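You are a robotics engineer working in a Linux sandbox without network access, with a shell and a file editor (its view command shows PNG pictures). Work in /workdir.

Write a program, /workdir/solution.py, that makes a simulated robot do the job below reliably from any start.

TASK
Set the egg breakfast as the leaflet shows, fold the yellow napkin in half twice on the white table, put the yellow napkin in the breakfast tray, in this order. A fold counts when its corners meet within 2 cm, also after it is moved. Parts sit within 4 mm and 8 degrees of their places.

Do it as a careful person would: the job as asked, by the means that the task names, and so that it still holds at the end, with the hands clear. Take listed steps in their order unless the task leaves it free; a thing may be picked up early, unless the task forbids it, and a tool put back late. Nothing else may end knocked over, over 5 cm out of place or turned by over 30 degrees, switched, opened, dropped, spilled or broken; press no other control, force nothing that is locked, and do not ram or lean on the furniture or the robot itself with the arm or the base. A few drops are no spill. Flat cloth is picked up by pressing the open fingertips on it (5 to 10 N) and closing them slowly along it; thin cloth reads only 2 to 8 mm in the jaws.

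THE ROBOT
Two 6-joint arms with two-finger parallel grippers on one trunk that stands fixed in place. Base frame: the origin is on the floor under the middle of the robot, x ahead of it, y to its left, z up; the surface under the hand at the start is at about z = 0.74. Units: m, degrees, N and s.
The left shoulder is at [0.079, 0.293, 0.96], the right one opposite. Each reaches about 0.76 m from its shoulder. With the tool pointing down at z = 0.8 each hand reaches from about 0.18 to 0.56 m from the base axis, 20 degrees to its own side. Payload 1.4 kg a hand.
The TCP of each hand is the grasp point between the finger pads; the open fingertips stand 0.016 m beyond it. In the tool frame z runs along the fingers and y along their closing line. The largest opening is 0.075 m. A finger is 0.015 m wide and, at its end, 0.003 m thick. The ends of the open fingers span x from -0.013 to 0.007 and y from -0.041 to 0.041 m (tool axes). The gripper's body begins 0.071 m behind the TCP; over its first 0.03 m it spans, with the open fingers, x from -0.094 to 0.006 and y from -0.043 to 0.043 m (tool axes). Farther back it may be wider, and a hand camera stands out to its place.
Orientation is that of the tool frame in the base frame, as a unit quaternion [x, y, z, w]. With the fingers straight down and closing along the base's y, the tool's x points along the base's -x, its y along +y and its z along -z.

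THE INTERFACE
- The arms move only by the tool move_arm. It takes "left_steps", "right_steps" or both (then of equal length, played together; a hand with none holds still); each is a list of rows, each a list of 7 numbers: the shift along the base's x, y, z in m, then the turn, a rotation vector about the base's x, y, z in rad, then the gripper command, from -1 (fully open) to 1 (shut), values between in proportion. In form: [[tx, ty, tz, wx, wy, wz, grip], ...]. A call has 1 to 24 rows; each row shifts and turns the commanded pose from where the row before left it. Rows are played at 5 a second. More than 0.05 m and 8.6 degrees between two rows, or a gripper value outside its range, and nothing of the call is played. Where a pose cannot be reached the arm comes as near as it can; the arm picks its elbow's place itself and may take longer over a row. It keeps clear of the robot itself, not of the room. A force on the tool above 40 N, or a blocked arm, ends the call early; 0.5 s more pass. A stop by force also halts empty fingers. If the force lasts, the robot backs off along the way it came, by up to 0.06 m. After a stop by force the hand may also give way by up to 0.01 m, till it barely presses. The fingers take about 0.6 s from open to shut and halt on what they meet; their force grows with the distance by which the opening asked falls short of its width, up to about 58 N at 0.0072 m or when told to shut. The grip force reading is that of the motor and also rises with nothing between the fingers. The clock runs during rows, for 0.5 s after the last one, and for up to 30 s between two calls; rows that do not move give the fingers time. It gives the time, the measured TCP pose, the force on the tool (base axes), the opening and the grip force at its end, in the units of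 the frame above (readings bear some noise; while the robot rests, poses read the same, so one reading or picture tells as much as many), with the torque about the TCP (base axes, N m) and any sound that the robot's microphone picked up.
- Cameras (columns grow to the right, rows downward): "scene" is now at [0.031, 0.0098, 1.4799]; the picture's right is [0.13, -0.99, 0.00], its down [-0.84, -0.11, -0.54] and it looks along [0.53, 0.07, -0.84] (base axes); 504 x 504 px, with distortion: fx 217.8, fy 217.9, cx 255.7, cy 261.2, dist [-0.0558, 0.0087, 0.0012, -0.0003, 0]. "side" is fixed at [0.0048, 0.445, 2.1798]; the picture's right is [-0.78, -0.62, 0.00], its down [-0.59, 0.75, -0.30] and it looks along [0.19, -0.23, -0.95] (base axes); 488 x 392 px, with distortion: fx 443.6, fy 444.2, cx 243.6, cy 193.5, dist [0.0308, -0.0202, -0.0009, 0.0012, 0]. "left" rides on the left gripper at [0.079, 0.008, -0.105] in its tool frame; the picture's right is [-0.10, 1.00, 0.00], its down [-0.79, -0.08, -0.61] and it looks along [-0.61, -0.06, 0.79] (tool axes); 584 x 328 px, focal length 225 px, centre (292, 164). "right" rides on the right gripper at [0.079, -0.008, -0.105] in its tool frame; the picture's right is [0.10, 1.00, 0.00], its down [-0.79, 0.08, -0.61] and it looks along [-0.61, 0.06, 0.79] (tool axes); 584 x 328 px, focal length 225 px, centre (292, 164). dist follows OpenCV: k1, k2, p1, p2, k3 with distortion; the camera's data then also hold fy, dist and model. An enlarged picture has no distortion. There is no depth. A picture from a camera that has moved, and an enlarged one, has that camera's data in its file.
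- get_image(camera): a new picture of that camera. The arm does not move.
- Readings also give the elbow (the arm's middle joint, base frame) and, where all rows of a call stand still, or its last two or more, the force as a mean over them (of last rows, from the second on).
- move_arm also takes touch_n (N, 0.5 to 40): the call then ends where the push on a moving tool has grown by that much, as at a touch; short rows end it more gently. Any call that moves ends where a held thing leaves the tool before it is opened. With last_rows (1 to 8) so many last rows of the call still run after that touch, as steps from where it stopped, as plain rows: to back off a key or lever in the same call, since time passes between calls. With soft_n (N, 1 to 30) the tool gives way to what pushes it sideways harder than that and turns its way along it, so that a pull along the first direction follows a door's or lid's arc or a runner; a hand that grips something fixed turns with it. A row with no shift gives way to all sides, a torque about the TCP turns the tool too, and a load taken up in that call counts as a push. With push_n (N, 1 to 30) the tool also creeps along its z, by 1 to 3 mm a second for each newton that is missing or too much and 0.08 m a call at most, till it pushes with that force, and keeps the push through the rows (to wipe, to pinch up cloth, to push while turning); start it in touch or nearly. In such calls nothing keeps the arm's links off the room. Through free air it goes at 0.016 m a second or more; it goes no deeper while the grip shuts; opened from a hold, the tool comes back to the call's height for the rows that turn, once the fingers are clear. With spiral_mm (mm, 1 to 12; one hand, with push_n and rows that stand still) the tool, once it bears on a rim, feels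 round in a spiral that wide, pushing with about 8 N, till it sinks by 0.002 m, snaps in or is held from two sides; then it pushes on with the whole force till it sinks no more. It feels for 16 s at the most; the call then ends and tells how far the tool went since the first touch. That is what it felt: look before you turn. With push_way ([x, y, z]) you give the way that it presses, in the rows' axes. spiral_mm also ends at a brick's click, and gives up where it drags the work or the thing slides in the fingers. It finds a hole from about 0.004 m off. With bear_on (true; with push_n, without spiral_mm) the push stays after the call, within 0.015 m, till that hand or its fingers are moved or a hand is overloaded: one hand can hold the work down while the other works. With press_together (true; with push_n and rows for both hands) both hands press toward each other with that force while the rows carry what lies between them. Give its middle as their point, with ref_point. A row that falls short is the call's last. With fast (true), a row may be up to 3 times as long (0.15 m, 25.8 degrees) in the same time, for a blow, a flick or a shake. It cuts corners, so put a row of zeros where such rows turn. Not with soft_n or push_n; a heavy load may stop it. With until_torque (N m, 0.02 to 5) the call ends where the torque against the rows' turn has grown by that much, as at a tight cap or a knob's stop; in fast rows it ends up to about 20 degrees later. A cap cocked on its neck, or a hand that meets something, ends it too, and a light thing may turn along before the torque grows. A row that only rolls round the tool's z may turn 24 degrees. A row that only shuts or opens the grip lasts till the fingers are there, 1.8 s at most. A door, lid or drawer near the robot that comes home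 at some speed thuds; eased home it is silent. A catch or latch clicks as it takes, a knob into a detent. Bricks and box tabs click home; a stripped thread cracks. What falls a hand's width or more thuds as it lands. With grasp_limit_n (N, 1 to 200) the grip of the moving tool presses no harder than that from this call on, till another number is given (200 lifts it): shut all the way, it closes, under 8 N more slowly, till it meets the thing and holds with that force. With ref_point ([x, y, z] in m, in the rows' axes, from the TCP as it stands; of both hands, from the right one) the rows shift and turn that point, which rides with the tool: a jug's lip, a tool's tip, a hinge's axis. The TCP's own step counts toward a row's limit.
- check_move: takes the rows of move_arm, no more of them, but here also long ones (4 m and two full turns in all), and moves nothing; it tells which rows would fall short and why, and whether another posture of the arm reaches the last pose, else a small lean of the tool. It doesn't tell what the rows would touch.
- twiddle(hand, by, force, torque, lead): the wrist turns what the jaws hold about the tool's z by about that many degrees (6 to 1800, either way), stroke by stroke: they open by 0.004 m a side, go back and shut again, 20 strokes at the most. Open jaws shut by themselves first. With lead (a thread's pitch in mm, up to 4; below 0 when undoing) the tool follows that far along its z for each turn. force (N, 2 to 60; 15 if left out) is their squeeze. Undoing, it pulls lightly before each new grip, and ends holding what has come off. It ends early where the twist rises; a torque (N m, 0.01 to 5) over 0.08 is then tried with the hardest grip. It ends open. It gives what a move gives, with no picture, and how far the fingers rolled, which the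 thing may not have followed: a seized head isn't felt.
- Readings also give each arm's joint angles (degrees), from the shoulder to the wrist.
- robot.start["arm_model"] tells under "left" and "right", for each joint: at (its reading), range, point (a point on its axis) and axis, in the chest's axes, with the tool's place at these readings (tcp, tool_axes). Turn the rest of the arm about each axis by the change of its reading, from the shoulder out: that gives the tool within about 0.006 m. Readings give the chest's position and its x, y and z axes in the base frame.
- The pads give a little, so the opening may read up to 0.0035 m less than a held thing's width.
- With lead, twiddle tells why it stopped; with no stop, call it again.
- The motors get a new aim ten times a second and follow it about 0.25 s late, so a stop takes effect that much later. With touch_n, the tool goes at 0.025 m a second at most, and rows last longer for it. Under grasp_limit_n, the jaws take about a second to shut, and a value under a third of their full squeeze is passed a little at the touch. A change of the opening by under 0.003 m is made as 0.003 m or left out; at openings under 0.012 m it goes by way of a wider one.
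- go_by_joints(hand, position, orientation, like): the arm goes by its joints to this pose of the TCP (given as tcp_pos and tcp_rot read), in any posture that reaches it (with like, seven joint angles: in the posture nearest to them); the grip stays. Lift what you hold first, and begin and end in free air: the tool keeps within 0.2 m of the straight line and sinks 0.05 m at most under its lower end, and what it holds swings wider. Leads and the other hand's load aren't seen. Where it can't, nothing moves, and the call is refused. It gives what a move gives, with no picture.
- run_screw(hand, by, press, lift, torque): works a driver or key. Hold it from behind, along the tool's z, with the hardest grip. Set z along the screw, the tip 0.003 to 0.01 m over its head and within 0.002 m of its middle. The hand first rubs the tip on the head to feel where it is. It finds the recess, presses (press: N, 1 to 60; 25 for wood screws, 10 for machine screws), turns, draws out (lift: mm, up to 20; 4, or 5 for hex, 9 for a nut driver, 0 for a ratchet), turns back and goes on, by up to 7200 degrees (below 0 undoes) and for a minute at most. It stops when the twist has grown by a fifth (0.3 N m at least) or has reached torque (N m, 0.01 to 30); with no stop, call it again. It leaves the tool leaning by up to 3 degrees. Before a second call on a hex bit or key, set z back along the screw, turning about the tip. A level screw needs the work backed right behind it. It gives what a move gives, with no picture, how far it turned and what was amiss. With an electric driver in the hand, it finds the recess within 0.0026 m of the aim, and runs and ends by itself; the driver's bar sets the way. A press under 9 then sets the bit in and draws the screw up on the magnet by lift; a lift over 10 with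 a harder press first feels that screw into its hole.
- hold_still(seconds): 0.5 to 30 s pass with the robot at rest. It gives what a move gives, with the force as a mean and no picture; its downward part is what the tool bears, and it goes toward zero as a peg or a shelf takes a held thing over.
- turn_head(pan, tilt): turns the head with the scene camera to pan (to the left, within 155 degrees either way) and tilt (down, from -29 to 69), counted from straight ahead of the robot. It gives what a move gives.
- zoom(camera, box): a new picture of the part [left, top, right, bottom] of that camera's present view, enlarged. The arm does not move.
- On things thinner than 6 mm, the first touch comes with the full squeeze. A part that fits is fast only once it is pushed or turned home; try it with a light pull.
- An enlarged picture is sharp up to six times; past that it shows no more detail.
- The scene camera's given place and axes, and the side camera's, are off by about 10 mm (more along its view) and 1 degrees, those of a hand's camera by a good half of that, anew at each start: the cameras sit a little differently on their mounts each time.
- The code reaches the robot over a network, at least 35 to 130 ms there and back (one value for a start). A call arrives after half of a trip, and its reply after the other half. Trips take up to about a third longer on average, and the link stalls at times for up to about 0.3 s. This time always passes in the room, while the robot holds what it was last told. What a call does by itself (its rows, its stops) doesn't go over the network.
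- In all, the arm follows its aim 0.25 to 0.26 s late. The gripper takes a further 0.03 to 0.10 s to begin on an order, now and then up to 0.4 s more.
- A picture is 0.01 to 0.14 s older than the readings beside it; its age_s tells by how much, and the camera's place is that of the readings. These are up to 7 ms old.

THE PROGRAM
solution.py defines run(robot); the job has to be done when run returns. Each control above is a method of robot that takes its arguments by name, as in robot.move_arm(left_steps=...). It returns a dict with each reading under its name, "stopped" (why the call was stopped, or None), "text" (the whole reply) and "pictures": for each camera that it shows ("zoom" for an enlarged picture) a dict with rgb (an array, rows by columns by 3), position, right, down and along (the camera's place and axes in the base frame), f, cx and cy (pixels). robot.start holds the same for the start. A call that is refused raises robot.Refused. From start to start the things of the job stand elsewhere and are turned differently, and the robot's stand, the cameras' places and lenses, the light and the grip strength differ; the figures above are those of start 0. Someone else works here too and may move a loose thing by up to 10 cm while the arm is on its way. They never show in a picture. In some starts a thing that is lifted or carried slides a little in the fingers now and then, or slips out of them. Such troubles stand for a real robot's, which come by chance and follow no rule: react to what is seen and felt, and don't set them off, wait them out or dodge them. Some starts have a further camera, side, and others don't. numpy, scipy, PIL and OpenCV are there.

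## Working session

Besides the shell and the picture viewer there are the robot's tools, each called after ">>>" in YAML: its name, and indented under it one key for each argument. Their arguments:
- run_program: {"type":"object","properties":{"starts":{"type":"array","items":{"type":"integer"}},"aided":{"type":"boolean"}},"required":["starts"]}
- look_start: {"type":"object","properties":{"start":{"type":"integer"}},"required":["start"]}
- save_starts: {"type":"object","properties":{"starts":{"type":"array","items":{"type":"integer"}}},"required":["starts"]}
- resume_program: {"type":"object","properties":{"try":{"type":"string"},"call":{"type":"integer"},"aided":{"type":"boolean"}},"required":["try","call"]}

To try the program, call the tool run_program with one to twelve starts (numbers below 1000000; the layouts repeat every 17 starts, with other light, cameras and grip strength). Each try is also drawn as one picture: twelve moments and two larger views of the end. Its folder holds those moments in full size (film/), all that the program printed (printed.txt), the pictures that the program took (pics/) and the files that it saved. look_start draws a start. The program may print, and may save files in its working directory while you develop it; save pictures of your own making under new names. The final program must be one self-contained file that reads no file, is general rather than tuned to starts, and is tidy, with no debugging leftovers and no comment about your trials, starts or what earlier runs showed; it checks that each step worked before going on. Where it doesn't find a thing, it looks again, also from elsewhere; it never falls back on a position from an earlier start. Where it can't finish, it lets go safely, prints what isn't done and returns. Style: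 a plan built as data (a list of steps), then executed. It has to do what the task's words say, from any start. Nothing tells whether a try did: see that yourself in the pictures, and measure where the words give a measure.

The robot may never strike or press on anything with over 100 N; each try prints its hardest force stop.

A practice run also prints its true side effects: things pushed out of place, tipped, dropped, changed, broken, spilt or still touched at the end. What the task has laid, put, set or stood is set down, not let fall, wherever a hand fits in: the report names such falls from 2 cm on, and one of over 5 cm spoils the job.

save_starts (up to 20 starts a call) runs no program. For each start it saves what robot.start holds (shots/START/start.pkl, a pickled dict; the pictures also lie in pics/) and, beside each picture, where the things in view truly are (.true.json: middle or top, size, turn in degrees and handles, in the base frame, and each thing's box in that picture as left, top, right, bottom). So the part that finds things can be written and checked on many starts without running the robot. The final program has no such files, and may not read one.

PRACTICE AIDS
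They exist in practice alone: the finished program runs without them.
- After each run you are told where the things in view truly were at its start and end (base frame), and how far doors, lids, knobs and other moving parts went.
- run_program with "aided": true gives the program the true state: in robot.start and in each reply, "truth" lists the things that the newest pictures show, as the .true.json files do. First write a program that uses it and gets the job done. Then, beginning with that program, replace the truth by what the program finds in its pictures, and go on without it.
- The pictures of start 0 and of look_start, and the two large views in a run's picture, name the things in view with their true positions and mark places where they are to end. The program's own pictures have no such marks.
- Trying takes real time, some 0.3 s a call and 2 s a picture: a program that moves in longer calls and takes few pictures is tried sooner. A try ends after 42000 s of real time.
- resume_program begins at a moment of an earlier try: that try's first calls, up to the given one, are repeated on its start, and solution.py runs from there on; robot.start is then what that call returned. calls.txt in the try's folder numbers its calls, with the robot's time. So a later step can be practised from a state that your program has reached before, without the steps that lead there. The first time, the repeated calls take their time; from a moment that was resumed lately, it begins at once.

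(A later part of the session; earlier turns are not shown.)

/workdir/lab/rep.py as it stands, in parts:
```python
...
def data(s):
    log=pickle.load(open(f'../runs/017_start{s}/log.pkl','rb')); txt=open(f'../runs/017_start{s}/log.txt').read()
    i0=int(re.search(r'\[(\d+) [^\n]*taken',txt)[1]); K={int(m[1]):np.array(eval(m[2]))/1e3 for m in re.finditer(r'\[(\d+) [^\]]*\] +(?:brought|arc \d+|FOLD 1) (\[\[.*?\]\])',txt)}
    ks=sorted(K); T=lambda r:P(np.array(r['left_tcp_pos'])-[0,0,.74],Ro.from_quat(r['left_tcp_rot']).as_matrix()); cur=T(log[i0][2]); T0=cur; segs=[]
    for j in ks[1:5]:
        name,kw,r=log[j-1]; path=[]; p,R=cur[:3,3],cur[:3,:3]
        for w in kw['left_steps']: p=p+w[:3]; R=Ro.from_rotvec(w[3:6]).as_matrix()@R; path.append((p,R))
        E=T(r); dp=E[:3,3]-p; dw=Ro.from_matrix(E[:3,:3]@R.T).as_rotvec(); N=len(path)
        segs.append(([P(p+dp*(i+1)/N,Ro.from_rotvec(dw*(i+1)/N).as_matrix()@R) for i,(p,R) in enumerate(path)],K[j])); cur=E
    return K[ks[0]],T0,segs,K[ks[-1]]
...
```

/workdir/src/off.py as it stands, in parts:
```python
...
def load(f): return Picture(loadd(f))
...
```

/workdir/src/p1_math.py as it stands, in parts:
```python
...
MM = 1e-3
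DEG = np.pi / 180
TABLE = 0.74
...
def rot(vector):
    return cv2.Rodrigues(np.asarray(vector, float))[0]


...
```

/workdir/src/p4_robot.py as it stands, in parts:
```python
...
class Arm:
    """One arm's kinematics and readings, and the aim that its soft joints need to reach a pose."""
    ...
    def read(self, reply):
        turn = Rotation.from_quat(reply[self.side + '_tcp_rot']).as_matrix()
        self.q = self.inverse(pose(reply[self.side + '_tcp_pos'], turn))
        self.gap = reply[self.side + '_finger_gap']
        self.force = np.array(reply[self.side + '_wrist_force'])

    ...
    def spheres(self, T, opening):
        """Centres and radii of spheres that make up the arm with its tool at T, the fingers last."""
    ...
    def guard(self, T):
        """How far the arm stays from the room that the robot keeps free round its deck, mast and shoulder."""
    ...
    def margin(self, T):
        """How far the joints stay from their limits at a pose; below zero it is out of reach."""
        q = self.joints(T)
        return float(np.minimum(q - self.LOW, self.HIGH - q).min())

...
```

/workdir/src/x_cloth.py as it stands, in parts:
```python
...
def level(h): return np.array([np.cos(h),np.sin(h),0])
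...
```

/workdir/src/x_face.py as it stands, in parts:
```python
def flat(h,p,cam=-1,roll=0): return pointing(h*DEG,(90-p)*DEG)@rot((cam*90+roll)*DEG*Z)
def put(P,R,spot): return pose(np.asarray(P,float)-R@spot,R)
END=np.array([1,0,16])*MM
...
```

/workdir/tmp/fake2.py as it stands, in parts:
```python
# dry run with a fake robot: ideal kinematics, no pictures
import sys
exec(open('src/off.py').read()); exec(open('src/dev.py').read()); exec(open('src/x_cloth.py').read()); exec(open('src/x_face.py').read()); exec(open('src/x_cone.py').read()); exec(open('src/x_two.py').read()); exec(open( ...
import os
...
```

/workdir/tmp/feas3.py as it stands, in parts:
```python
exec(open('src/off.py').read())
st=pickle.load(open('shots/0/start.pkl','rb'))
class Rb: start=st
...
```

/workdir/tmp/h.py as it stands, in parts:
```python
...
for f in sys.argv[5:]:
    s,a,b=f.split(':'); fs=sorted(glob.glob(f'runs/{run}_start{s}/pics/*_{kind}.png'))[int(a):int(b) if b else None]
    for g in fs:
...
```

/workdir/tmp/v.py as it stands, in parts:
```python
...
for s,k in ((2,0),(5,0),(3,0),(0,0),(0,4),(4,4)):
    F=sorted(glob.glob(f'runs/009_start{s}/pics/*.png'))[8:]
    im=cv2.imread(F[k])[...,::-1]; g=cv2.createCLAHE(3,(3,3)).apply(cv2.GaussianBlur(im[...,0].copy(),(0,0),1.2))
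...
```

View /workdir/tmp/m.png

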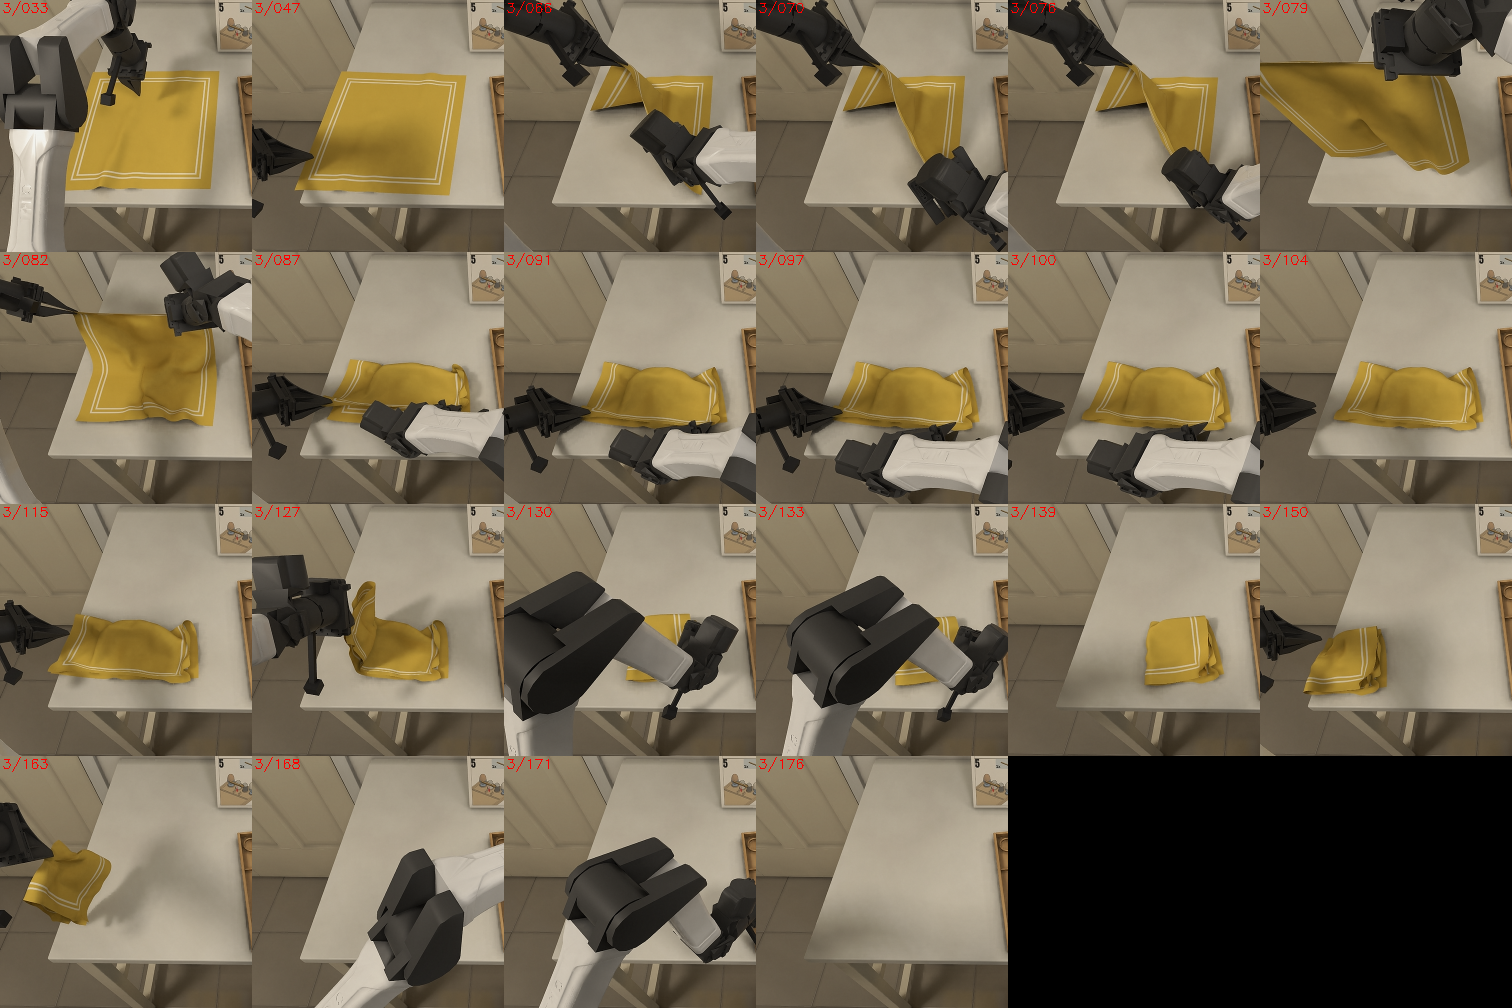

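```bash
cd /workdir; for s in 0 1 2 4 6 9 10 13 14 16; do echo "== $s"; grep -E "variant|touched|stuck|side grip|L holds|R holds|    sail|    both|    hung|    laid half|FOLD|at edge| by |IN TRAY|    placed|freed|brought" runs/021_start$s/log.txt | sed -E "s/ r=[0-9]+//; s/ t=[0-9]+//; s/array//g; s/ +/ /g; s/\[[lr] h[^J]*J[0-9]+\]//g; s/ 0\.[0-9]+$//; s/, /,/g; s/depth 1 //" | cut -c1-170; done
```

```text
== 0
[0] variant [0.15 0.11 0.27] 0.05 45 0 130
[23] touched [0. 0. 1.] held 23.0 miss -2.6 sd 3.4 [-0.1 0.3 8.1] 
[26] freed [[625,138,0],[609,495,0],[250,479,0],[266,122,0]]
[31] touched [0. 0. 1.] held 13.6 miss 0.7 sd 1.1 [-1.5 -1. 8.8] 
[34] brought [[662,140,0],[688,494,0],[329,518,0],[306,166,0]]
[39] touched [0. 0. 1.] held 21.5 miss 0.1 sd 1.4 [-2.6 -1.6 7.5] 
[45] at edge [[651,154,0],[684,510,0],[332,508,0],[328,177,0]]
[51] touched [0. 0. 1.] held 31.5 miss -6.6 sd 3.4 [-5.7 -9.1 6.4] 
[56] touched [0. 1. 0.] held 18.8 miss -5.9 sd 4.3 [-1. 7.9 -2.1] 
[57] stuck [-2.6 2.7 -7.7]
[60] side grip  err [-3.9 0.1 -2.3] z16.0 F2.0 g0.0
[66] touched [0. 0. 1.] held 21.6 miss -0.1 sd 0.5 [-2.8 -3.4 9.3] 
[73] at edge [[622,173,0],[687,524,0],[338,532,-28],[299,226,0]]
[77] touched [0. 1. 0.] held 12.8 miss 0.5 sd 0.5 [-0.1 3.7 -3.6] 
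[78] stuck [-2.3 4.6 -6.2]
[81] side grip  err [-2.8 1.6 -4.5] z17.3 F2.3 g1.5
[82] L holds [-11.9 -4.2 -8.9]
[84] sail [[577,207,0],[467,484,1],[445,341,290],[412,371,10]] 1.042
== 1
[0] variant [0.17 0.13 0.25] 0.05 45 12 130
[21] touched [0. 0. 1.] held 15.9 miss -1.3 sd 2.8 [2.8 0.8 7.1] 
[24] brought [[666,145,0],[690,502,0],[331,525,0],[307,170,0]]
[29] touched [0. 0. 1.] held 20.7 miss 0.9 sd 1.4 [-0.8 -4.9 7.4] 
[35] at edge [[658,152,0],[689,509,0],[330,540,-3],[300,183,0]]
[39] touched [0. 0. 1.] held 37.6 miss -13.4 sd 3.5 [-3. -5.9 10.2] 
[45] touched [0. 1. 0.] held 18.1 miss -4.9 sd 4.4 [-1.4 3.8 -2.6] 
[46] stuck [ 1. 3.1 -5.8]
[49] side grip  err [-1.3 0.9 -3.7] z17.0 F1.9 g1.4
[50] L holds [-20.6 13.4 10.3]
[52] sail [[657,162,0],[667,492,54],[462,322,281],[299,183,2]] 1.021
[60] R holds (tool) [ 40.6 -24. -9.8]
[61] both [[643,156,0],[674,301,0],[462,322,281],[311,184,0]] 1.021
[63] hung [[398,159,28],[413,499,38],[374,477,375],[398,153,335]] 1.115
[65] laid half [[414,161,14],[382,484,1],[572,472,183],[593,153,154]]
[71] by [([17. ,4.5]),([49. ,4.5]),([-40. ,-1.6]),([-40. ,12.9])]
[73] placed [[392,183,27],[346,501,1],[379,495,15],[430,168,39]] 03:[-38,15,-12] 12:[-33,6,-14]
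[84] FOLD 1 [[375,179,24],[346,503,0],[370,490,4],[394,164,22]] 03:[-19,15,2] 12:[-24,13,-4]
[89] touched [0. 0. 1.] held 21.2 miss 2.0 sd 0.6 [-0.6 -1.7 6.2] 
[95] at edge [[383,218,23],[343,541,-6],[368,529,2],[401,203,20]] 03:[-18,15,3] 12:[-25,12,-8]
[100] touched [0. 1. 0.] held 14.4 miss -0.3 sd 0.8 [ 0.8 7.3 -2.5] 
[101] stuck [-2.2 3.5 -9.8]
[102] stuck [-3.4 1.1 -5.3]
== 2
[0] variant [0.16 0.08 0.28] 0.05 45 0 120
[22] touched [0. 0. 1.] held 31.8 miss 0.7 sd 2.3 [-9. 1.3 8.2] 
[25] freed [[667,-11,0],[725,311,0],[370,329,0],[367,-6,0]]
[28] touched [0. 0. 1.] held 19.9 miss 0.4 sd 0.9 [ 1.2 -0.4 8.8] 
[31] brought [[658,0,0],[724,292,0],[381,358,0],[384,20,0]]
[36] touched [0. 0. 1.] held 17.2 miss 2.8 sd 2.3 [-1.8 -0.8 6.3] 
[42] at edge [[658,0,0],[714,263,0],[389,381,-1],[371,51,0]]
[47] touched [0. 0. 1.] held 27.0 miss -7.1 sd 2.7 [-2.4 -0.1 9.1] 
[52] touched [0. 1. 0.] held 15.4 miss -3.2 sd 3.7 [ 0.1 4.8 -3.1] 
[55] side grip  err [-1.5 2.7 -1.7] z16.4 F2.1 g1.4
[56] L holds [-18.3 12.6 8. ]
[59] sail [[658,0,0],[502,262,0],[521,141,300],[375,73,4]] 1.04
[67] R holds (tool) [ 35.6 -14.2 -1.6]
[68] both [[658,0,0],[502,260,0],[522,140,300],[384,86,0]] 1.04
[70] hung [[427,73,56],[383,243,83],[366,334,380],[396,9,343]] 1.12
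[72] laid half [[403,34,3],[455,214,19],[563,335,185],[587,5,157]]
[78] by [([60. ,-9.7]),([38. ,-9.7]),([ 15.5,-40. ]),([-40.,40.])]
[80] placed [[380,37,8],[453,210,9],[470,294,16],[412,23,10]] 03:[-32,14,-2] 12:[-17,-84,-7]
[91] FOLD 1 [[377,38,5],[454,209,10],[466,305,2],[408,17,13]] 03:[-31,21,-8] 12:[-12,-96,8]
== 4
[0] variant [0.17 0.13 0.25] 0.04 40 0 130
[21] touched [0. 0. 1.] held 12.3 miss -1.2 sd 2.5 [-2.6 -0.7 8.6] 
[24] brought [[688,113,0],[684,472,0],[324,460,0],[331,109,0]]
[27] touched [0. 0. 1.] held 18.2 miss 1.8 sd 1.5 [-1.1 -1.4 7.5] 
[33] at edge [[677,124,0],[689,481,0],[330,492,-4],[318,135,0]]
[38] touched [0. 0. 1.] held 36.2 miss -13.5 sd 4.0 [-0.3 -0.5 9. ] 
[44] touched [0. 1. 0.] held 16.5 miss -4.3 sd 4.5 [-0.9 5.2 -2.3] 
[47] side grip  err [-2.5 2.5 -1.8] z20.2 F3.2 g1.7
[48] L holds [-16.5 18.2 7.1]
[50] sail [[677,128,0],[588,464,4],[480,278,275],[320,139,3]] 1.015
[58] R holds (tool) [ 32.3 -15.6 -9.8]
[59] both [[666,122,0],[587,457,2],[480,278,275],[327,148,0]] 1.015
[61] hung [[357,100,46],[397,428,43],[362,428,386],[387,98,345]] 1.126
[63] laid half [[358,102,0],[416,411,0],[561,428,192],[577,96,150]]
[69] by [([ 51. ,-11.5]),([ -7. ,-11.5]),([ -2.8,-21.2]),([-40. ,12.2])]
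[71] placed [[309,101,10],[443,396,0],[436,411,20],[356,87,11]] 03:[-47,14,-1] 12:[7,-15,-20]
[82] FOLD 1 [[309,104,18],[441,397,0],[427,412,9],[343,94,12]] 03:[-34,10,6] 12:[14,-15,-9]
[86] touched [0. 0. 1.] held 21.2 miss 2.0 sd 0.8 [-1.2 -1.6 6.6] 
[90] at edge [[310,189,0],[428,484,-18],[419,502,3],[354,180,10]] 03:[-44,9,-10] 12:[9,-18,-21]
[95] touched [0. 1. 0.] held 12.6 miss 2.1 sd 1.5 [ 2.6 7.2 -3.3] 
[96] stuck [ -3.2 -3.2 -29.8]
[97] stuck [ -5.7 1.2 -23. ]
== 6
[0] variant [0.15 0.11 0.27] 0.06 42 0 120
[20] touched [0. 0. 1.] held 11.8 miss 2.6 sd 2.1 [ 3.7 -1.1 6.8] 
[23] brought [[694,12,0],[691,370,0],[331,359,0],[338,5,0]]
[27] touched [0. 0. 1.] held 15.7 miss 2.5 sd 2.2 [-1.8 -0.3 7. ] 
[33] at edge [[683,21,0],[695,379,0],[336,391,-4],[323,33,0]]
[37] touched [0. 0. 1.] held 24.9 miss -5.8 sd 3.1 [-1.1 -0.2 7. ] 
[43] touched [0. 1. 0.] held 17.5 miss -6.7 sd 4.2 [-2. 4.7 -2.7] 
[44] stuck [-0.5 5.4 -5.7]
[47] side grip  err [-1.6 4.3 -4.6] z12.8 F1.7 g1.7
[48] L holds [-10.9 23.1 0. ]
[50] sail [[667,43,0],[522,342,19],[448,181,285],[309,61,2]] 1.028
[59] R holds (tool) [ 50.4 -6.1 -10.3]
[60] both [[655,36,0],[525,340,19],[447,180,285],[311,74,0]] 1.028
[62] hung [[382,33,36],[414,354,62],[363,322,383],[388,-8,345]] 1.125
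[64] laid half [[380,31,0],[427,354,0],[555,316,188],[575,-10,148]]
[70] by [([59.,26.]),([15.,26.]),([-23.4,24. ]),([-40. ,10.8])]
[72] placed [[371,24,0],[412,375,0],[423,367,17],[384,36,22]] 03:[-13,-12,-22] 12:[-11,8,-17]
[83] FOLD 1 [[376,25,0],[412,373,0],[423,375,0],[363,53,6]] 03:[13,-28,-6] 12:[-11,-2,0]
[86] touched [0. 0. 1.] held 20.8 miss 2.3 sd 0.9 [-4.1 -1.3 7.9] 
[93] at edge [[380,55,0],[411,392,-23],[424,396,-26],[366,82,6]] 03:[14,-27,-6] 12:[-13,-4,3]
[98] touched [0. 1. 0.] held 9.9 miss 3.8 sd 1.2 [ 1.7 4.9 -4.1] 
[99] stuck [ -7.3 4.3 -26.7]
[100] stuck [ -2.1 4.5 -12.8]
== 9
[0] variant [0.17 0.13 0.25] 0.06 42 12 120
[21] touched [0. 0. 1.] held 19.0 miss 1.2 sd 3.2 [-1.9 -0.8 8.2] 
[27] at edge [[676,38,0],[725,392,0],[368,442,-3],[319,86,0]]
[32] touched [0. 0. 1.] held 28.5 miss -7.2 sd 2.8 [-0.5 -1.6 8.2] 
[38] touched [0. 1. 0.] held 19.2 miss -7.4 sd 4.1 [-1.2 7.7 -2.6] 
[39] stuck [-2.9 3.9 -6.8]
[40] stuck [-4.4 0.3 -5.2]
== 10
[0] variant [0.16 0.08 0.28] 0.06 42 0 130
[20] touched [0. 0. 1.] held 16.4 miss 2.0 sd 3.5 [-1.7 -1. 6.8] 
[26] at edge [[681,-41,0],[706,316,0],[347,341,-4],[322,-16,0]]
[32] touched [0. 0. 1.] held 20.0 miss -2.2 sd 2.6 [-0.2 -0.3 7.8] 
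[38] touched [0. 1. 0.] held 18.3 miss -8.0 sd 3.7 [-1.1 6.5 1.9] 
[41] side grip  err [ 1.4 3.9 -4.1] z17.2 F4.0 g1.6
[42] L holds [-18.9 20.2 11.5]
[45] sail [[680,-28,0],[533,261,12],[470,77,301],[322,-23,9]] 1.041
[53] R holds (tool) [ 55.5 -11. -8.8]
[54] both [[679,-30,0],[531,260,12],[470,77,301],[320,-15,2]] 1.041
[56] hung [[406,-36,40],[395,268,40],[370,287,385],[395,-70,359]] 1.125
[58] laid half [[431,-24,19],[416,271,0],[570,285,193],[565,-70,163]]
[64] by [([51. ,5.5]),([60. ,5.5]),([-20.2,-26.1]),([-40.,31.])]
[66] placed [[417,-6,24],[417,275,0],[426,274,22],[426,-33,12]] 03:[-9,27,12] 12:[-9,1,-22]
[77] FOLD 1 [[412,-16,14],[410,277,0],[417,276,8],[421,-33,4]] 03:[-9,17,10] 12:[-7,1,-8]
[80] touched [0. 0. 1.] held 21.4 miss 2.5 sd 0.9 [-4.2 -0.2 8.2] 
[86] at edge [[432,25,20],[410,335,-4],[416,338,9],[450,10,1]] 03:[-18,15,19] 12:[-6,-3,-13]
[91] touched [0. 1. 0.] held 12.9 miss -0.1 sd 1.1 [-2.1 1.6 1.1] 
[92] stuck [-0.9 3.1 -5.1]
[95] side grip  err [ 0.1 0.7 -1.1] z17.4 F2.3 g1.6
[101] by [-2.2 -4.7]
[103] placed [[434,22,8],[441,21,29],[441,15,13],[442,3,3]] 03:[-8,19,5] 12:[0,6,16] 01:[-7,1,-21] 32:[1,-12,-10]
[108] FOLD 2 [[432,28,10],[433,29,34],[439,21,7],[439,9,3]] 03:[-7,19,7] 12:[-6,8,27] 01:[-1,-1,-24] 32:[0,-12,-4]
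[111] touched [0. 0. 1.] held 27.7 miss 2.4 sd 0.7 [-0.4 0.1 5.7] 
[117] at edge [[357,178,11],[351,177,34],[365,170,6],[365,159,3]] 03:[-8,19,8] 12:[-14,7,28] 01:[6,1,-23] 32:[0,-11,-3]
[122] touched [0. 1. 0.] held 12.0 miss 0.6 sd 0.5 [-0.4 3.7 0.4] 
[123] stuck [ 0.2 4.1 -6.5]
[124] stuck [-0.5 2.1 -6.4]
== 13
[0] variant [0.15 0.11 0.27] 0.045 47 12 130
[22] touched [0. 0. 1.] held 19.1 miss -5.2 sd 2.4 [ 2.4 -0.3 10.4] 
[25] brought [[652,46,0],[703,401,0],[345,441,-3],[302,94,0]]
[28] touched [0. 0. 1.] held 14.0 miss 5.9 sd 1.7 [-1.7 -3.2 5. ] 
[32] at edge [[652,46,0],[703,401,0],[345,442,-3],[301,93,0]]
[37] touched [0. 0. 1.] held 26.2 miss -7.1 sd 3.7 [-1.4 -0.5 9.8] 
[42] touched [0. 1. 0.] held 16.2 miss -4.3 sd 4.3 [-0.2 6.2 -3.6] 
[45] side grip  err [ 0.2 3.1 -3. ] z18.3 F0.3 g1.7
[46] L holds [-18.4 21.1 9.3]
[48] sail [[648,65,0],[546,385,2],[444,225,295],[295,94,10]] 1.035
[56] R holds (tool) [42.5 0.6 -6.4]
[57] both [[621,55,0],[550,380,2],[444,226,295],[289,114,5]] 1.035
[59] hung [[355,54,41],[404,387,38],[372,387,379],[390,54,345]] 1.12
[61] laid half [[371,48,0],[406,399,0],[569,390,186],[587,53,177]]
[67] by [([41. ,5.5]),([6. ,5.5]),([-30.3,-3. ]),([-36. ,-7.7])]
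[69] placed [[351,40,0],[399,391,0],[403,391,17],[376,45,16]] 03:[-25,-5,-16] 12:[-4,0,-17]
[80] FOLD 1 [[349,44,0],[399,392,0],[395,391,2],[364,54,1]] 03:[-15,-10,-1] 12:[4,1,-2]
[83] touched [0. 0. 1.] held 20.0 miss 2.1 sd 0.6 [-1.7 -0.7 8.5] 
[89] at edge [[343,97,0],[400,443,-8],[396,444,-3],[364,108,1]] 03:[-21,-11,-1] 12:[4,-1,-5]
[93] touched [0. 1. 0.] held 11.6 miss 2.4 sd 1.1 [ 0. 2.4 -3.2] 
[96] side grip  err [-1.1 4.6 -4.1] z20.4 F2.9 g1.7
[102] by [ 0.3 -20.5]
[104] placed [[345,83,0],[354,95,19],[361,94,6],[368,87,1]] 03:[-23,-4,-1] 12:[-7,1,13] 01:[-9,-12,-19] 32:[7,-7,-5]
[110] FOLD 2 [[335,93,0],[349,105,17],[351,105,1],[359,95,1]] 03:[-24,-2,-1] 12:[-2,0,16] 01:[-14,-12,-17] 32:[8,-10,0]
[115] touched [0. 0. 1.] held 19.3 miss 2.9 sd 1.3 [-1.1 0.7 8. ] 
[121] at edge [[321,275,0],[336,288,16],[337,287,1],[347,276,1]] 03:[-26,-1,-1] 12:[-1,1,15] 01:[-15,-13,-16] 32:[10,-11,0]
[125] touched [0. 1. 0.] held 10.2 miss 3.6 sd 0.5 [ 0.9 5.4 -3.6] 
[126] stuck [ -3.5 -1.8 -27.7]
[127] stuck [ -4.7 2.8 -20.8]
== 14
[0] variant [0.17 0.13 0.25] 0.045 47 0 120
[21] touched [0. 0. 1.] held 15.0 miss 1.4 sd 10.9 [ 4.8 -0.1 6. ] 
[24] brought [[679,106,0],[669,464,0],[310,447,0],[319,102,0]]
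[28] touched [0. 0. 1.] held 18.5 miss 0.9 sd 6.5 [-1.5 -2.6 7.9] 
[32] at edge [[658,112,0],[679,461,0],[322,489,-4],[299,131,0]]
[36] touched [0. 0. 1.] held 31.5 miss -11.0 sd 3.3 [-2.5 -3.8 8.7] 
[42] touched [0. 1. 0.] held 41.9 miss -31.7 sd 8.9 [-8.9 16.9 4.1] 
[43] stuck [-0.2 0.3 -8.9]
[44] stuck [-0.9 -3.1 -6.7]
== 16
[0] variant [0.16 0.08 0.28] 0.045 47 12 120
[20] touched [0. 0. 1.] held 21.4 miss -1.8 sd 2.0 [ 2.6 -1.7 8.3] 
[23] brought [[687,-61,0],[719,296,0],[360,322,0],[329,-24,0]]
[26] touched [0. 0. 1.] held 13.8 miss 5.2 sd 2.6 [-1.6 -0.6 3.1] 
[32] at edge [[681,-54,0],[719,303,0],[362,341,-3],[323,-16,0]]
[37] touched [0. 0. 1.] held 21.7 miss -5.7 sd 2.7 [-2.3 -0.4 9.2] 
[42] touched [0. 1. 0.] held 15.5 miss -4.5 sd 3.6 [-0.9 4.1 1.4] 
[45] side grip  err [ 1.9 3.2 -1.7] z16.3 F2.9 g1.4
[46] L holds [-17.7 20.3 12.2]
[49] sail [[678,-43,0],[541,252,8],[470,76,300],[320,-15,4]] 1.04
[57] R holds (tool) [ 37.3 -27.1 -7.7]
[58] both [[671,-48,0],[538,250,7],[470,75,300],[330,-17,0]] 1.04
[60] hung [[400,-39,31],[406,290,42],[376,284,382],[395,-61,362]] 1.122
[62] laid half [[372,-49,0],[414,291,0],[572,285,186],[575,-63,171]]
[68] by [([49.,3.]),([8.,3.]),([-24.6,-1.1]),([-40. ,7.1])]
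[70] placed [[354,-57,5],[417,285,0],[418,288,18],[375,-54,16]] 03:[-21,-3,-11] 12:[-1,-3,-18]
[81] FOLD 1 [[351,-54,0],[418,286,0],[413,291,3],[358,-44,1]] 03:[-7,-10,-1] 12:[5,-5,-3]
[84] touched [0. 0. 1.] held 21.2 miss 2.3 sd 0.6 [-1.4 0.9 7.6] 
[91] at edge [[356,14,0],[419,340,-23],[409,356,-15],[368,24,1]] 03:[-12,-10,-1] 12:[10,-16,-8]
[95] touched [0. 1. 0.] held 13.1 miss -0.1 sd 1.0 [-0.6 4.4 1.5] 
[98] side grip  err [ 2.5 3.7 -0.7] z19.6 F4.3 g1.7
[104] by [ 3.5 -25.4]
[106] placed [[362,-9,0],[369,42,37],[361,11,29],[375,-4,2]] 03:[-13,-5,-2] 12:[8,31,8] 01:[-7,-51,-37] 32:[14,-15,-27]
[112] FOLD 2 [[353,1,0],[360,24,31],[352,11,22],[367,3,2]] 03:[-14,-2,-2] 12:[8,13,9] 01:[-7,-23,-31] 32:[15,-8,-20]
[116] touched [0. 0. 1.] held 27.4 miss 1.1 sd 1.1 [-3.4 0.8 7.6] 
[122] at edge [[320,179,0],[323,201,28],[318,187,22],[334,181,2]] 03:[-14,-2,-2] 12:[5,14,6] 01:[-3,-22,-28] 32:[16,-6,-20]
[127] touched [0. 1. 0.] held 7.4 miss 5.2 sd 0.6 [-0.6 3.1 1.5] 
[128] stuck [ -3.1 -1.5 -30.7]
[131] side grip  err [ 0.5 3.5 -3.5] z20.1 F2.9 g1.7
[146] IN TRAY [[432,-266,6],[329,-291,22],[347,-314,23],[381,-303,12]] 03:[51,37,-6] 12:[-18,23,-1] 01:[103,25,-16] 32:[34,11,-11]
```

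```bash
cd /workdir; cat > tmp/lab.py <<'E'
# python3 tmp/lab.py RUN scale cols "label1,label2" starts...   scene zooms by label (label:n = n-th such); label+L / label+R = next hand picture
import sys,re,pickle,glob,cv2,numpy as np
run,scale,cols,labels=sys.argv[1],float(sys.argv[2]),int(sys.argv[3]),sys.argv[4].split(','); ims=[]
for s in sys.argv[5:]:
    d=f'runs/{run}_start{s}'; log=pickle.load(open(d+'/log.pkl','rb')); files=sorted(glob.glob(d+'/pics/*.png')); nums=sorted({int(f.split('/')[-1].split('_')[0]) for f in files})
    ks=[k for k,l in enumerate(log) if l[2].get('pictures')]; num=dict(zip(ks,nums)) if len(ks)==len(nums) else dict(zip(ks[::-1],nums[::-1]))
    lines=open(d+'/log.txt').read().split('\n')
    for lab in labels:
        m=re.match(r'([^:+<]+)(?::(\d+))?(?:([+<])([LR])(\d*))?$',lab); name,n,way,hand,skip=m.groups(); n=int(n or 0); skip=int(skip or 0)
        hit=[int(l[1:].split()[0]) for l in lines if re.search(r'\] +'+re.escape(name)+r' \[\[',l)] or [int(l[1:].split()[0]) for l in lines if '] '+name in l]
        im=None
        if len(hit)>n:
            k=hit[n]; cam='zoom'
            if hand:
                cam=dict(L='left',R='right')[hand]; c=[j for j in ks if cam in log[j][2]['pictures'] and (j>k if way=='+' else j<=k)]; c=c if way=='+' else c[::-1]; k=c[skip] if len(c)>skip else None
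            if k in num:
                im=cv2.imread(f'{d}/pics/{num[k]:03d}_{cam}.png')
        if im is None: im=np.zeros((8,8,3),np.uint8)
        else:
            if hand: im=im[:,40:544]
            im=cv2.resize(im,None,fx=scale,fy=scale,interpolation=cv2.INTER_AREA if scale<=1 else cv2.INTER_CUBIC); cv2.putText(im,f'{s} {lab} {num[k]}',(2,12),0,.45,(0,0,255),1)
        ims.append(im)
rows=[ims[i:i+cols] for i in range(0,len(ims),cols)]; w=max(i.shape[1] for i in ims); M=[]
for r in rows:
    R=np.zeros((max(i.shape[0] for i in r),cols*w,3),np.uint8)
    for k,i in enumerate(r): R[:i.shape[0],k*w:k*w+i.shape[1]]=i
    M.append(R)
cv2.imwrite('tmp/m.png',np.vstack(M))
E
python3 tmp/lab.py 021 0.5 6 "hung,laid half,FOLD 1" 1 4 5 6 10 13 16 2
```

```text
(no output)
```

View /workdir/tmp/m.png

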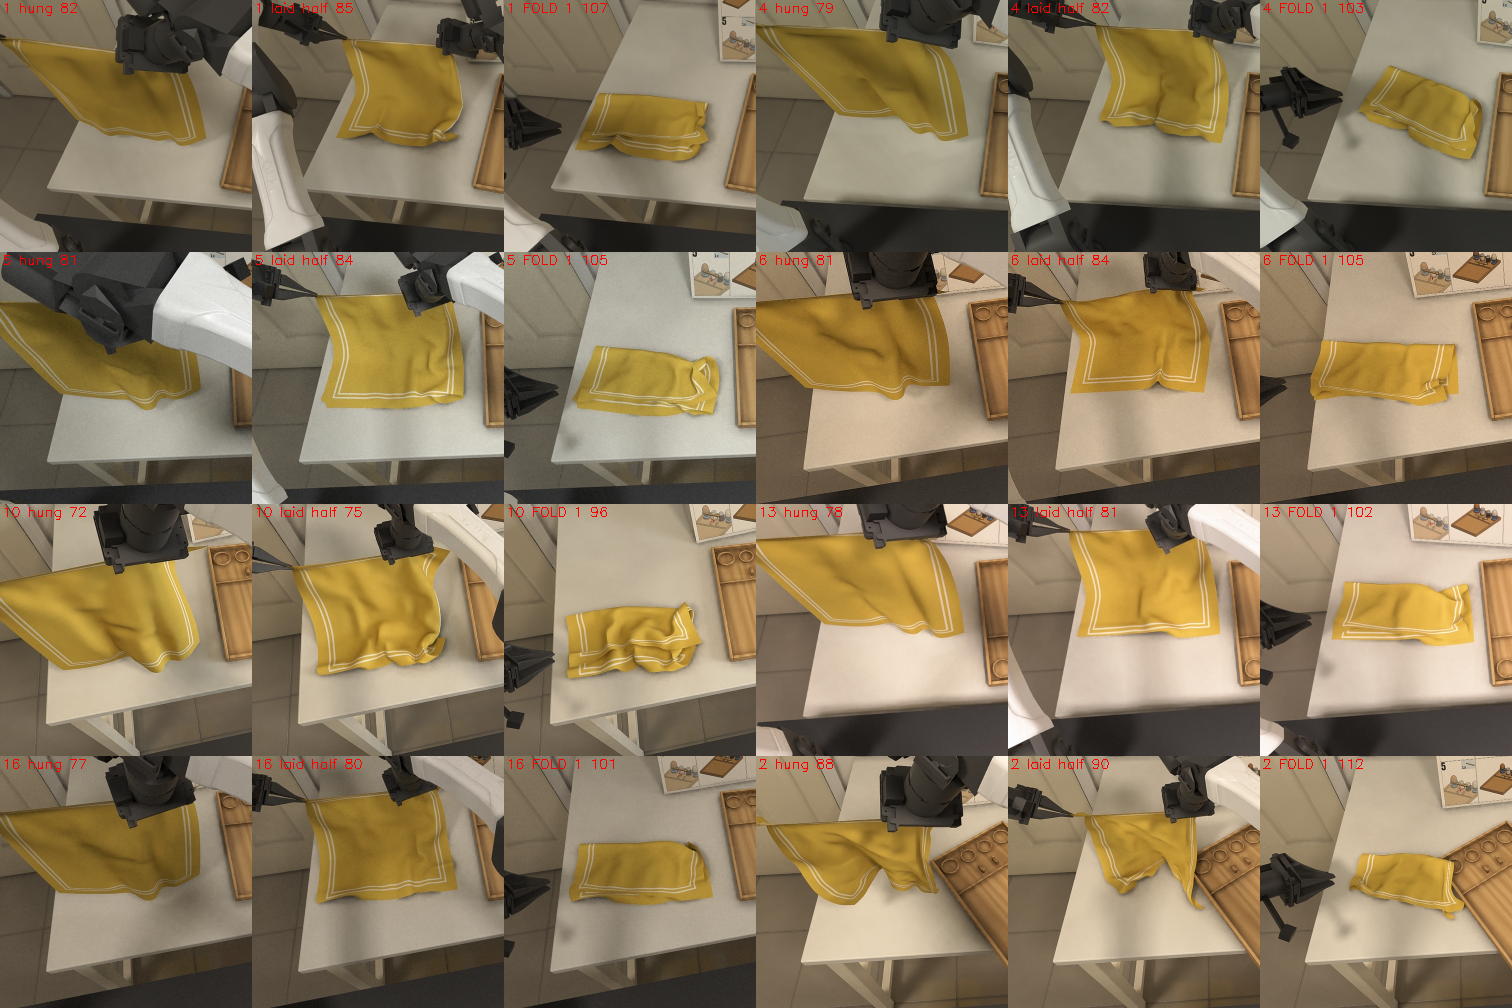

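```bash
cd /workdir; python3 tmp/lab.py 020 0.6 5 "hung,laid half,came back,placed,FOLD 1" 3 16; cp tmp/m.png tmp/m2.png; python3 tmp/lab.py 021 0.6 5 "straddled+R,laid half+R,came back+R,placed+R,placed+L" 3 13 16 6
```

```text
(no output)
```

View /workdir/tmp/m2.png

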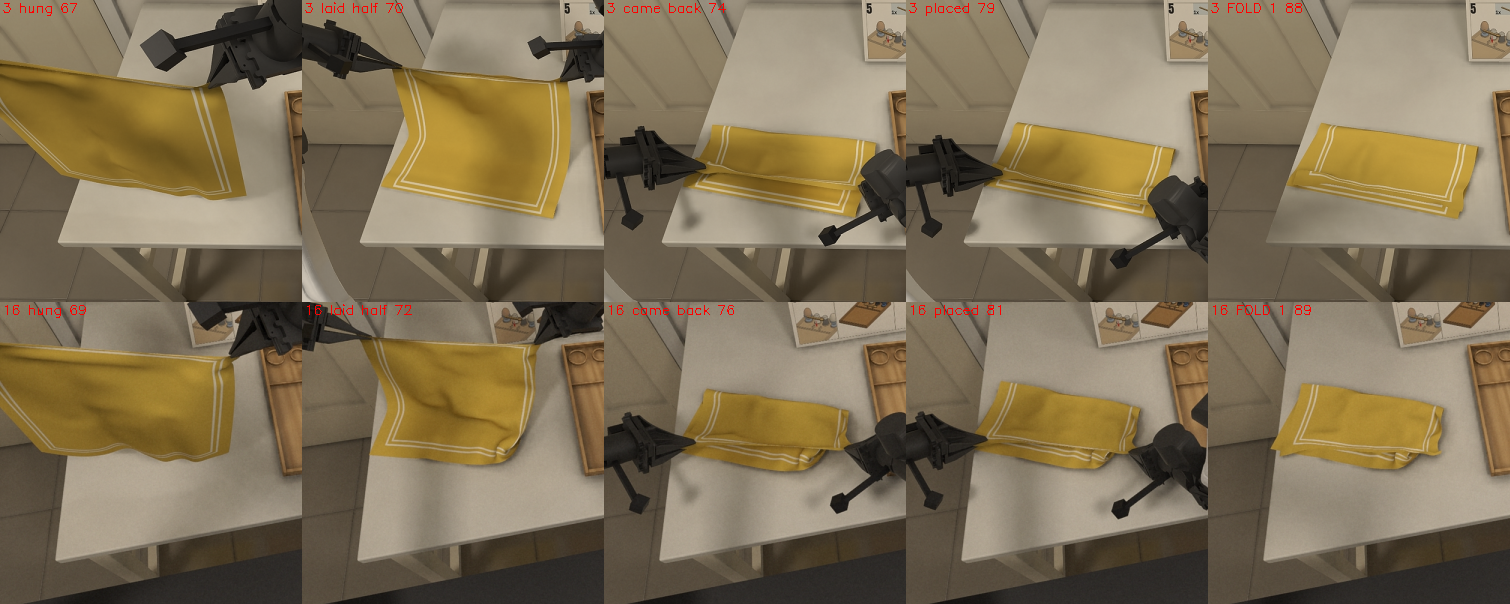

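View /workdir/tmp/m.png

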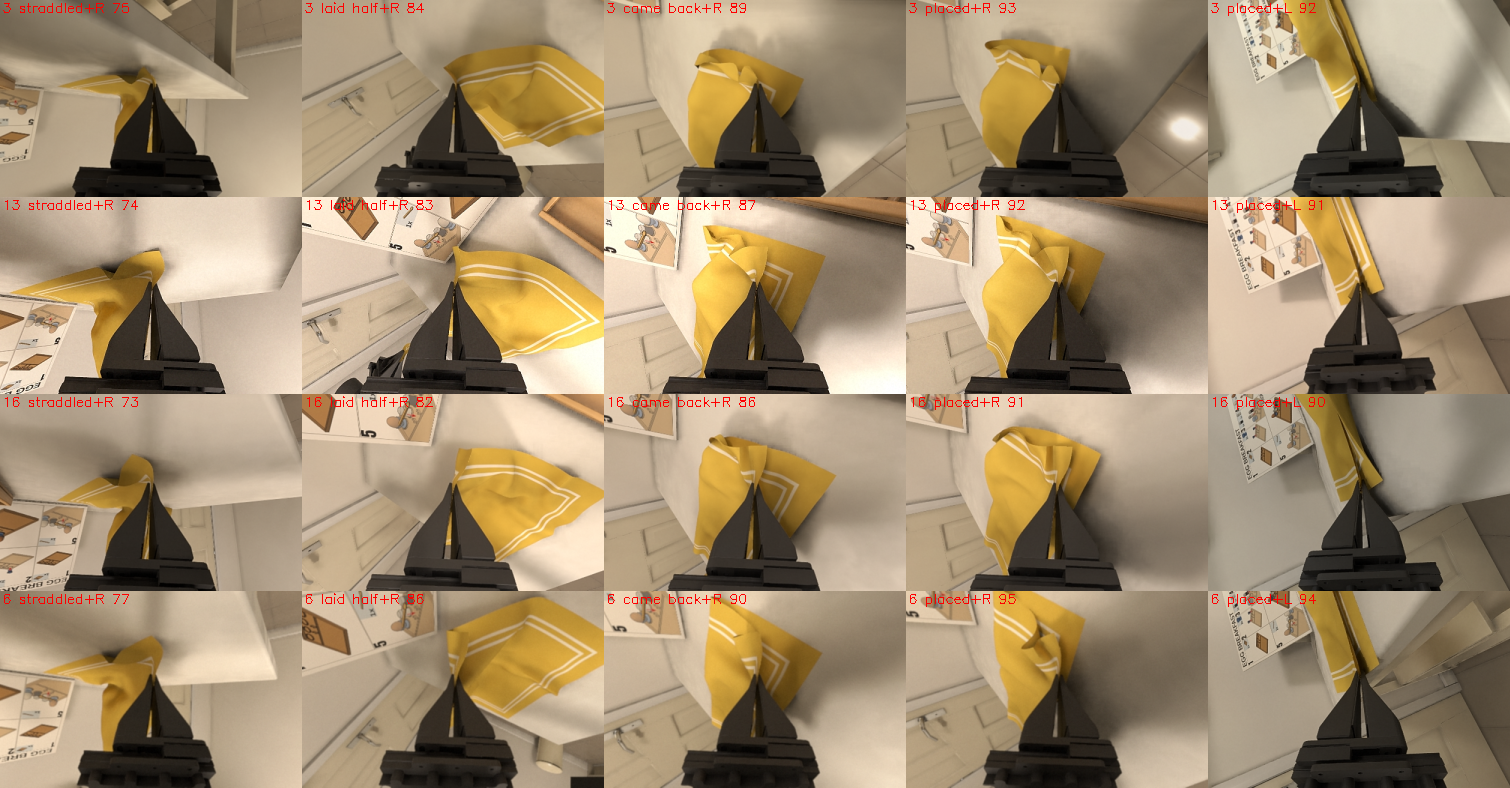

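```bash
cd /workdir; cat > tmp/tw.py <<'E'
import sys
exec(open('src/off.py').read()); exec(open('src/x_cloth.py').read()); exec(open('src/x_face.py').read())
st_=pickle.load(open('shots/0/start.pkl','rb')); R=Arm('right',st_); L=Arm('left',st_)
def ok(a,P,M):
    T=put(P,M,END); 
    if a.margin(T)<5*DEG or a.guard(T)<10*MM: return False
    c,r=a.spheres(T,4*MM); return (c[:-28,2]-r[:-28]).min()>TABLE+.008
keys={'hung':(.02,.36),'k1':(.065,.295),'k2':(.13,.23),'half':(.2,.165),'back':(.12,.115),'placed':(.022,.01)}
for yl in (.51,.46,.41,.31):
  for way in (0,12):
    f=level(way*DEG); n=np.cross(Z,f); O=np.array([.35,yl-.205,TABLE]); out=[]
    for name,(s,z) in keys.items():
        P=O+s*f-.135*n+z*Z; row=[]
        for roll in (0,20):
            best=None
            for nu in range(-30,61,6):
                fl=[k for k in range(0,100,12) if ok(R,P,rot(way*DEG*Z)@rot(k*DEG*Y)@flat(nu,0,-1,roll))]
                if fl: best=f'{nu}({fl[0]}-{fl[-1]})'; break
            row.append(best)
        out.append(f'{name} {row[0]}/{row[1]}')
    print(yl,way,' '.join(out))
E
time python3 tmp/tw.py
```

```text
0.51 0 hung 0(0-12)/0(0-0) k1 -6(0-0)/-6(0-0) k2 -6(0-0)/-12(0-0) half 0(0-0)/0(0-0) back -6(0-12)/-6(0-12) placed 0(36-48)/0(36-48)
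0.51 12 hung -18(0-0)/-18(0-0) k1 -18(0-0)/-18(0-0) k2 -12(0-0)/-12(0-0) half 6(0-12)/6(0-12) back -6(0-12)/-12(0-0) placed -6(36-48)/-6(36-36)
0.46 0 hung -6(0-12)/-6(0-12) k1 -12(12-12)/-12(12-12) k2 -12(0-12)/-12(0-12) half -12(0-0)/-12(0-0) back -12(0-24)/-12(0-24) placed -12(36-36)/-12(36-36)
0.46 12 hung -18(0-12)/-18(0-12) k1 -24(0-0)/-24(0-0) k2 -24(0-0)/-24(0-0) half -6(0-12)/-6(0-12) back -24(0-0)/-24(0-0) placed -12(36-48)/-18(36-36)
0.41 0 hung -12(12-12)/-12(12-12) k1 -18(12-12)/-18(12-12) k2 -18(0-12)/-18(0-12) half -24(0-0)/-24(0-0) back -24(12-12)/-24(12-12) placed -18(48-60)/-18(36-48)
0.41 12 hung -24(12-12)/-24(12-12) k1 -30(12-12)/-30(12-12) k2 -30(0-12)/-30(0-0) half -18(0-12)/-24(0-0) back -30(0-12)/-30(0-12) placed -24(48-48)/-30(36-36)
0.31 0 hung -18(12-24)/-18(12-24) k1 -24(12-24)/-24(12-24) k2 -30(12-36)/-30(12-24) half -30(0-24)/-30(0-24) back -30(12-48)/-30(12-48) placed -30(60-72)/-30(36-72)
0.31 12 hung -30(12-24)/-30(12-24) k1 -30(0-36)/-30(0-36) k2 -30(0-36)/-30(0-36) half -30(0-24)/-30(0-24) back -30(0-48)/-30(0-48) placed -30(60-84)/-30(36-72)
real	0m1.487s
user	0m1.415s
sys	0m0.120s
```

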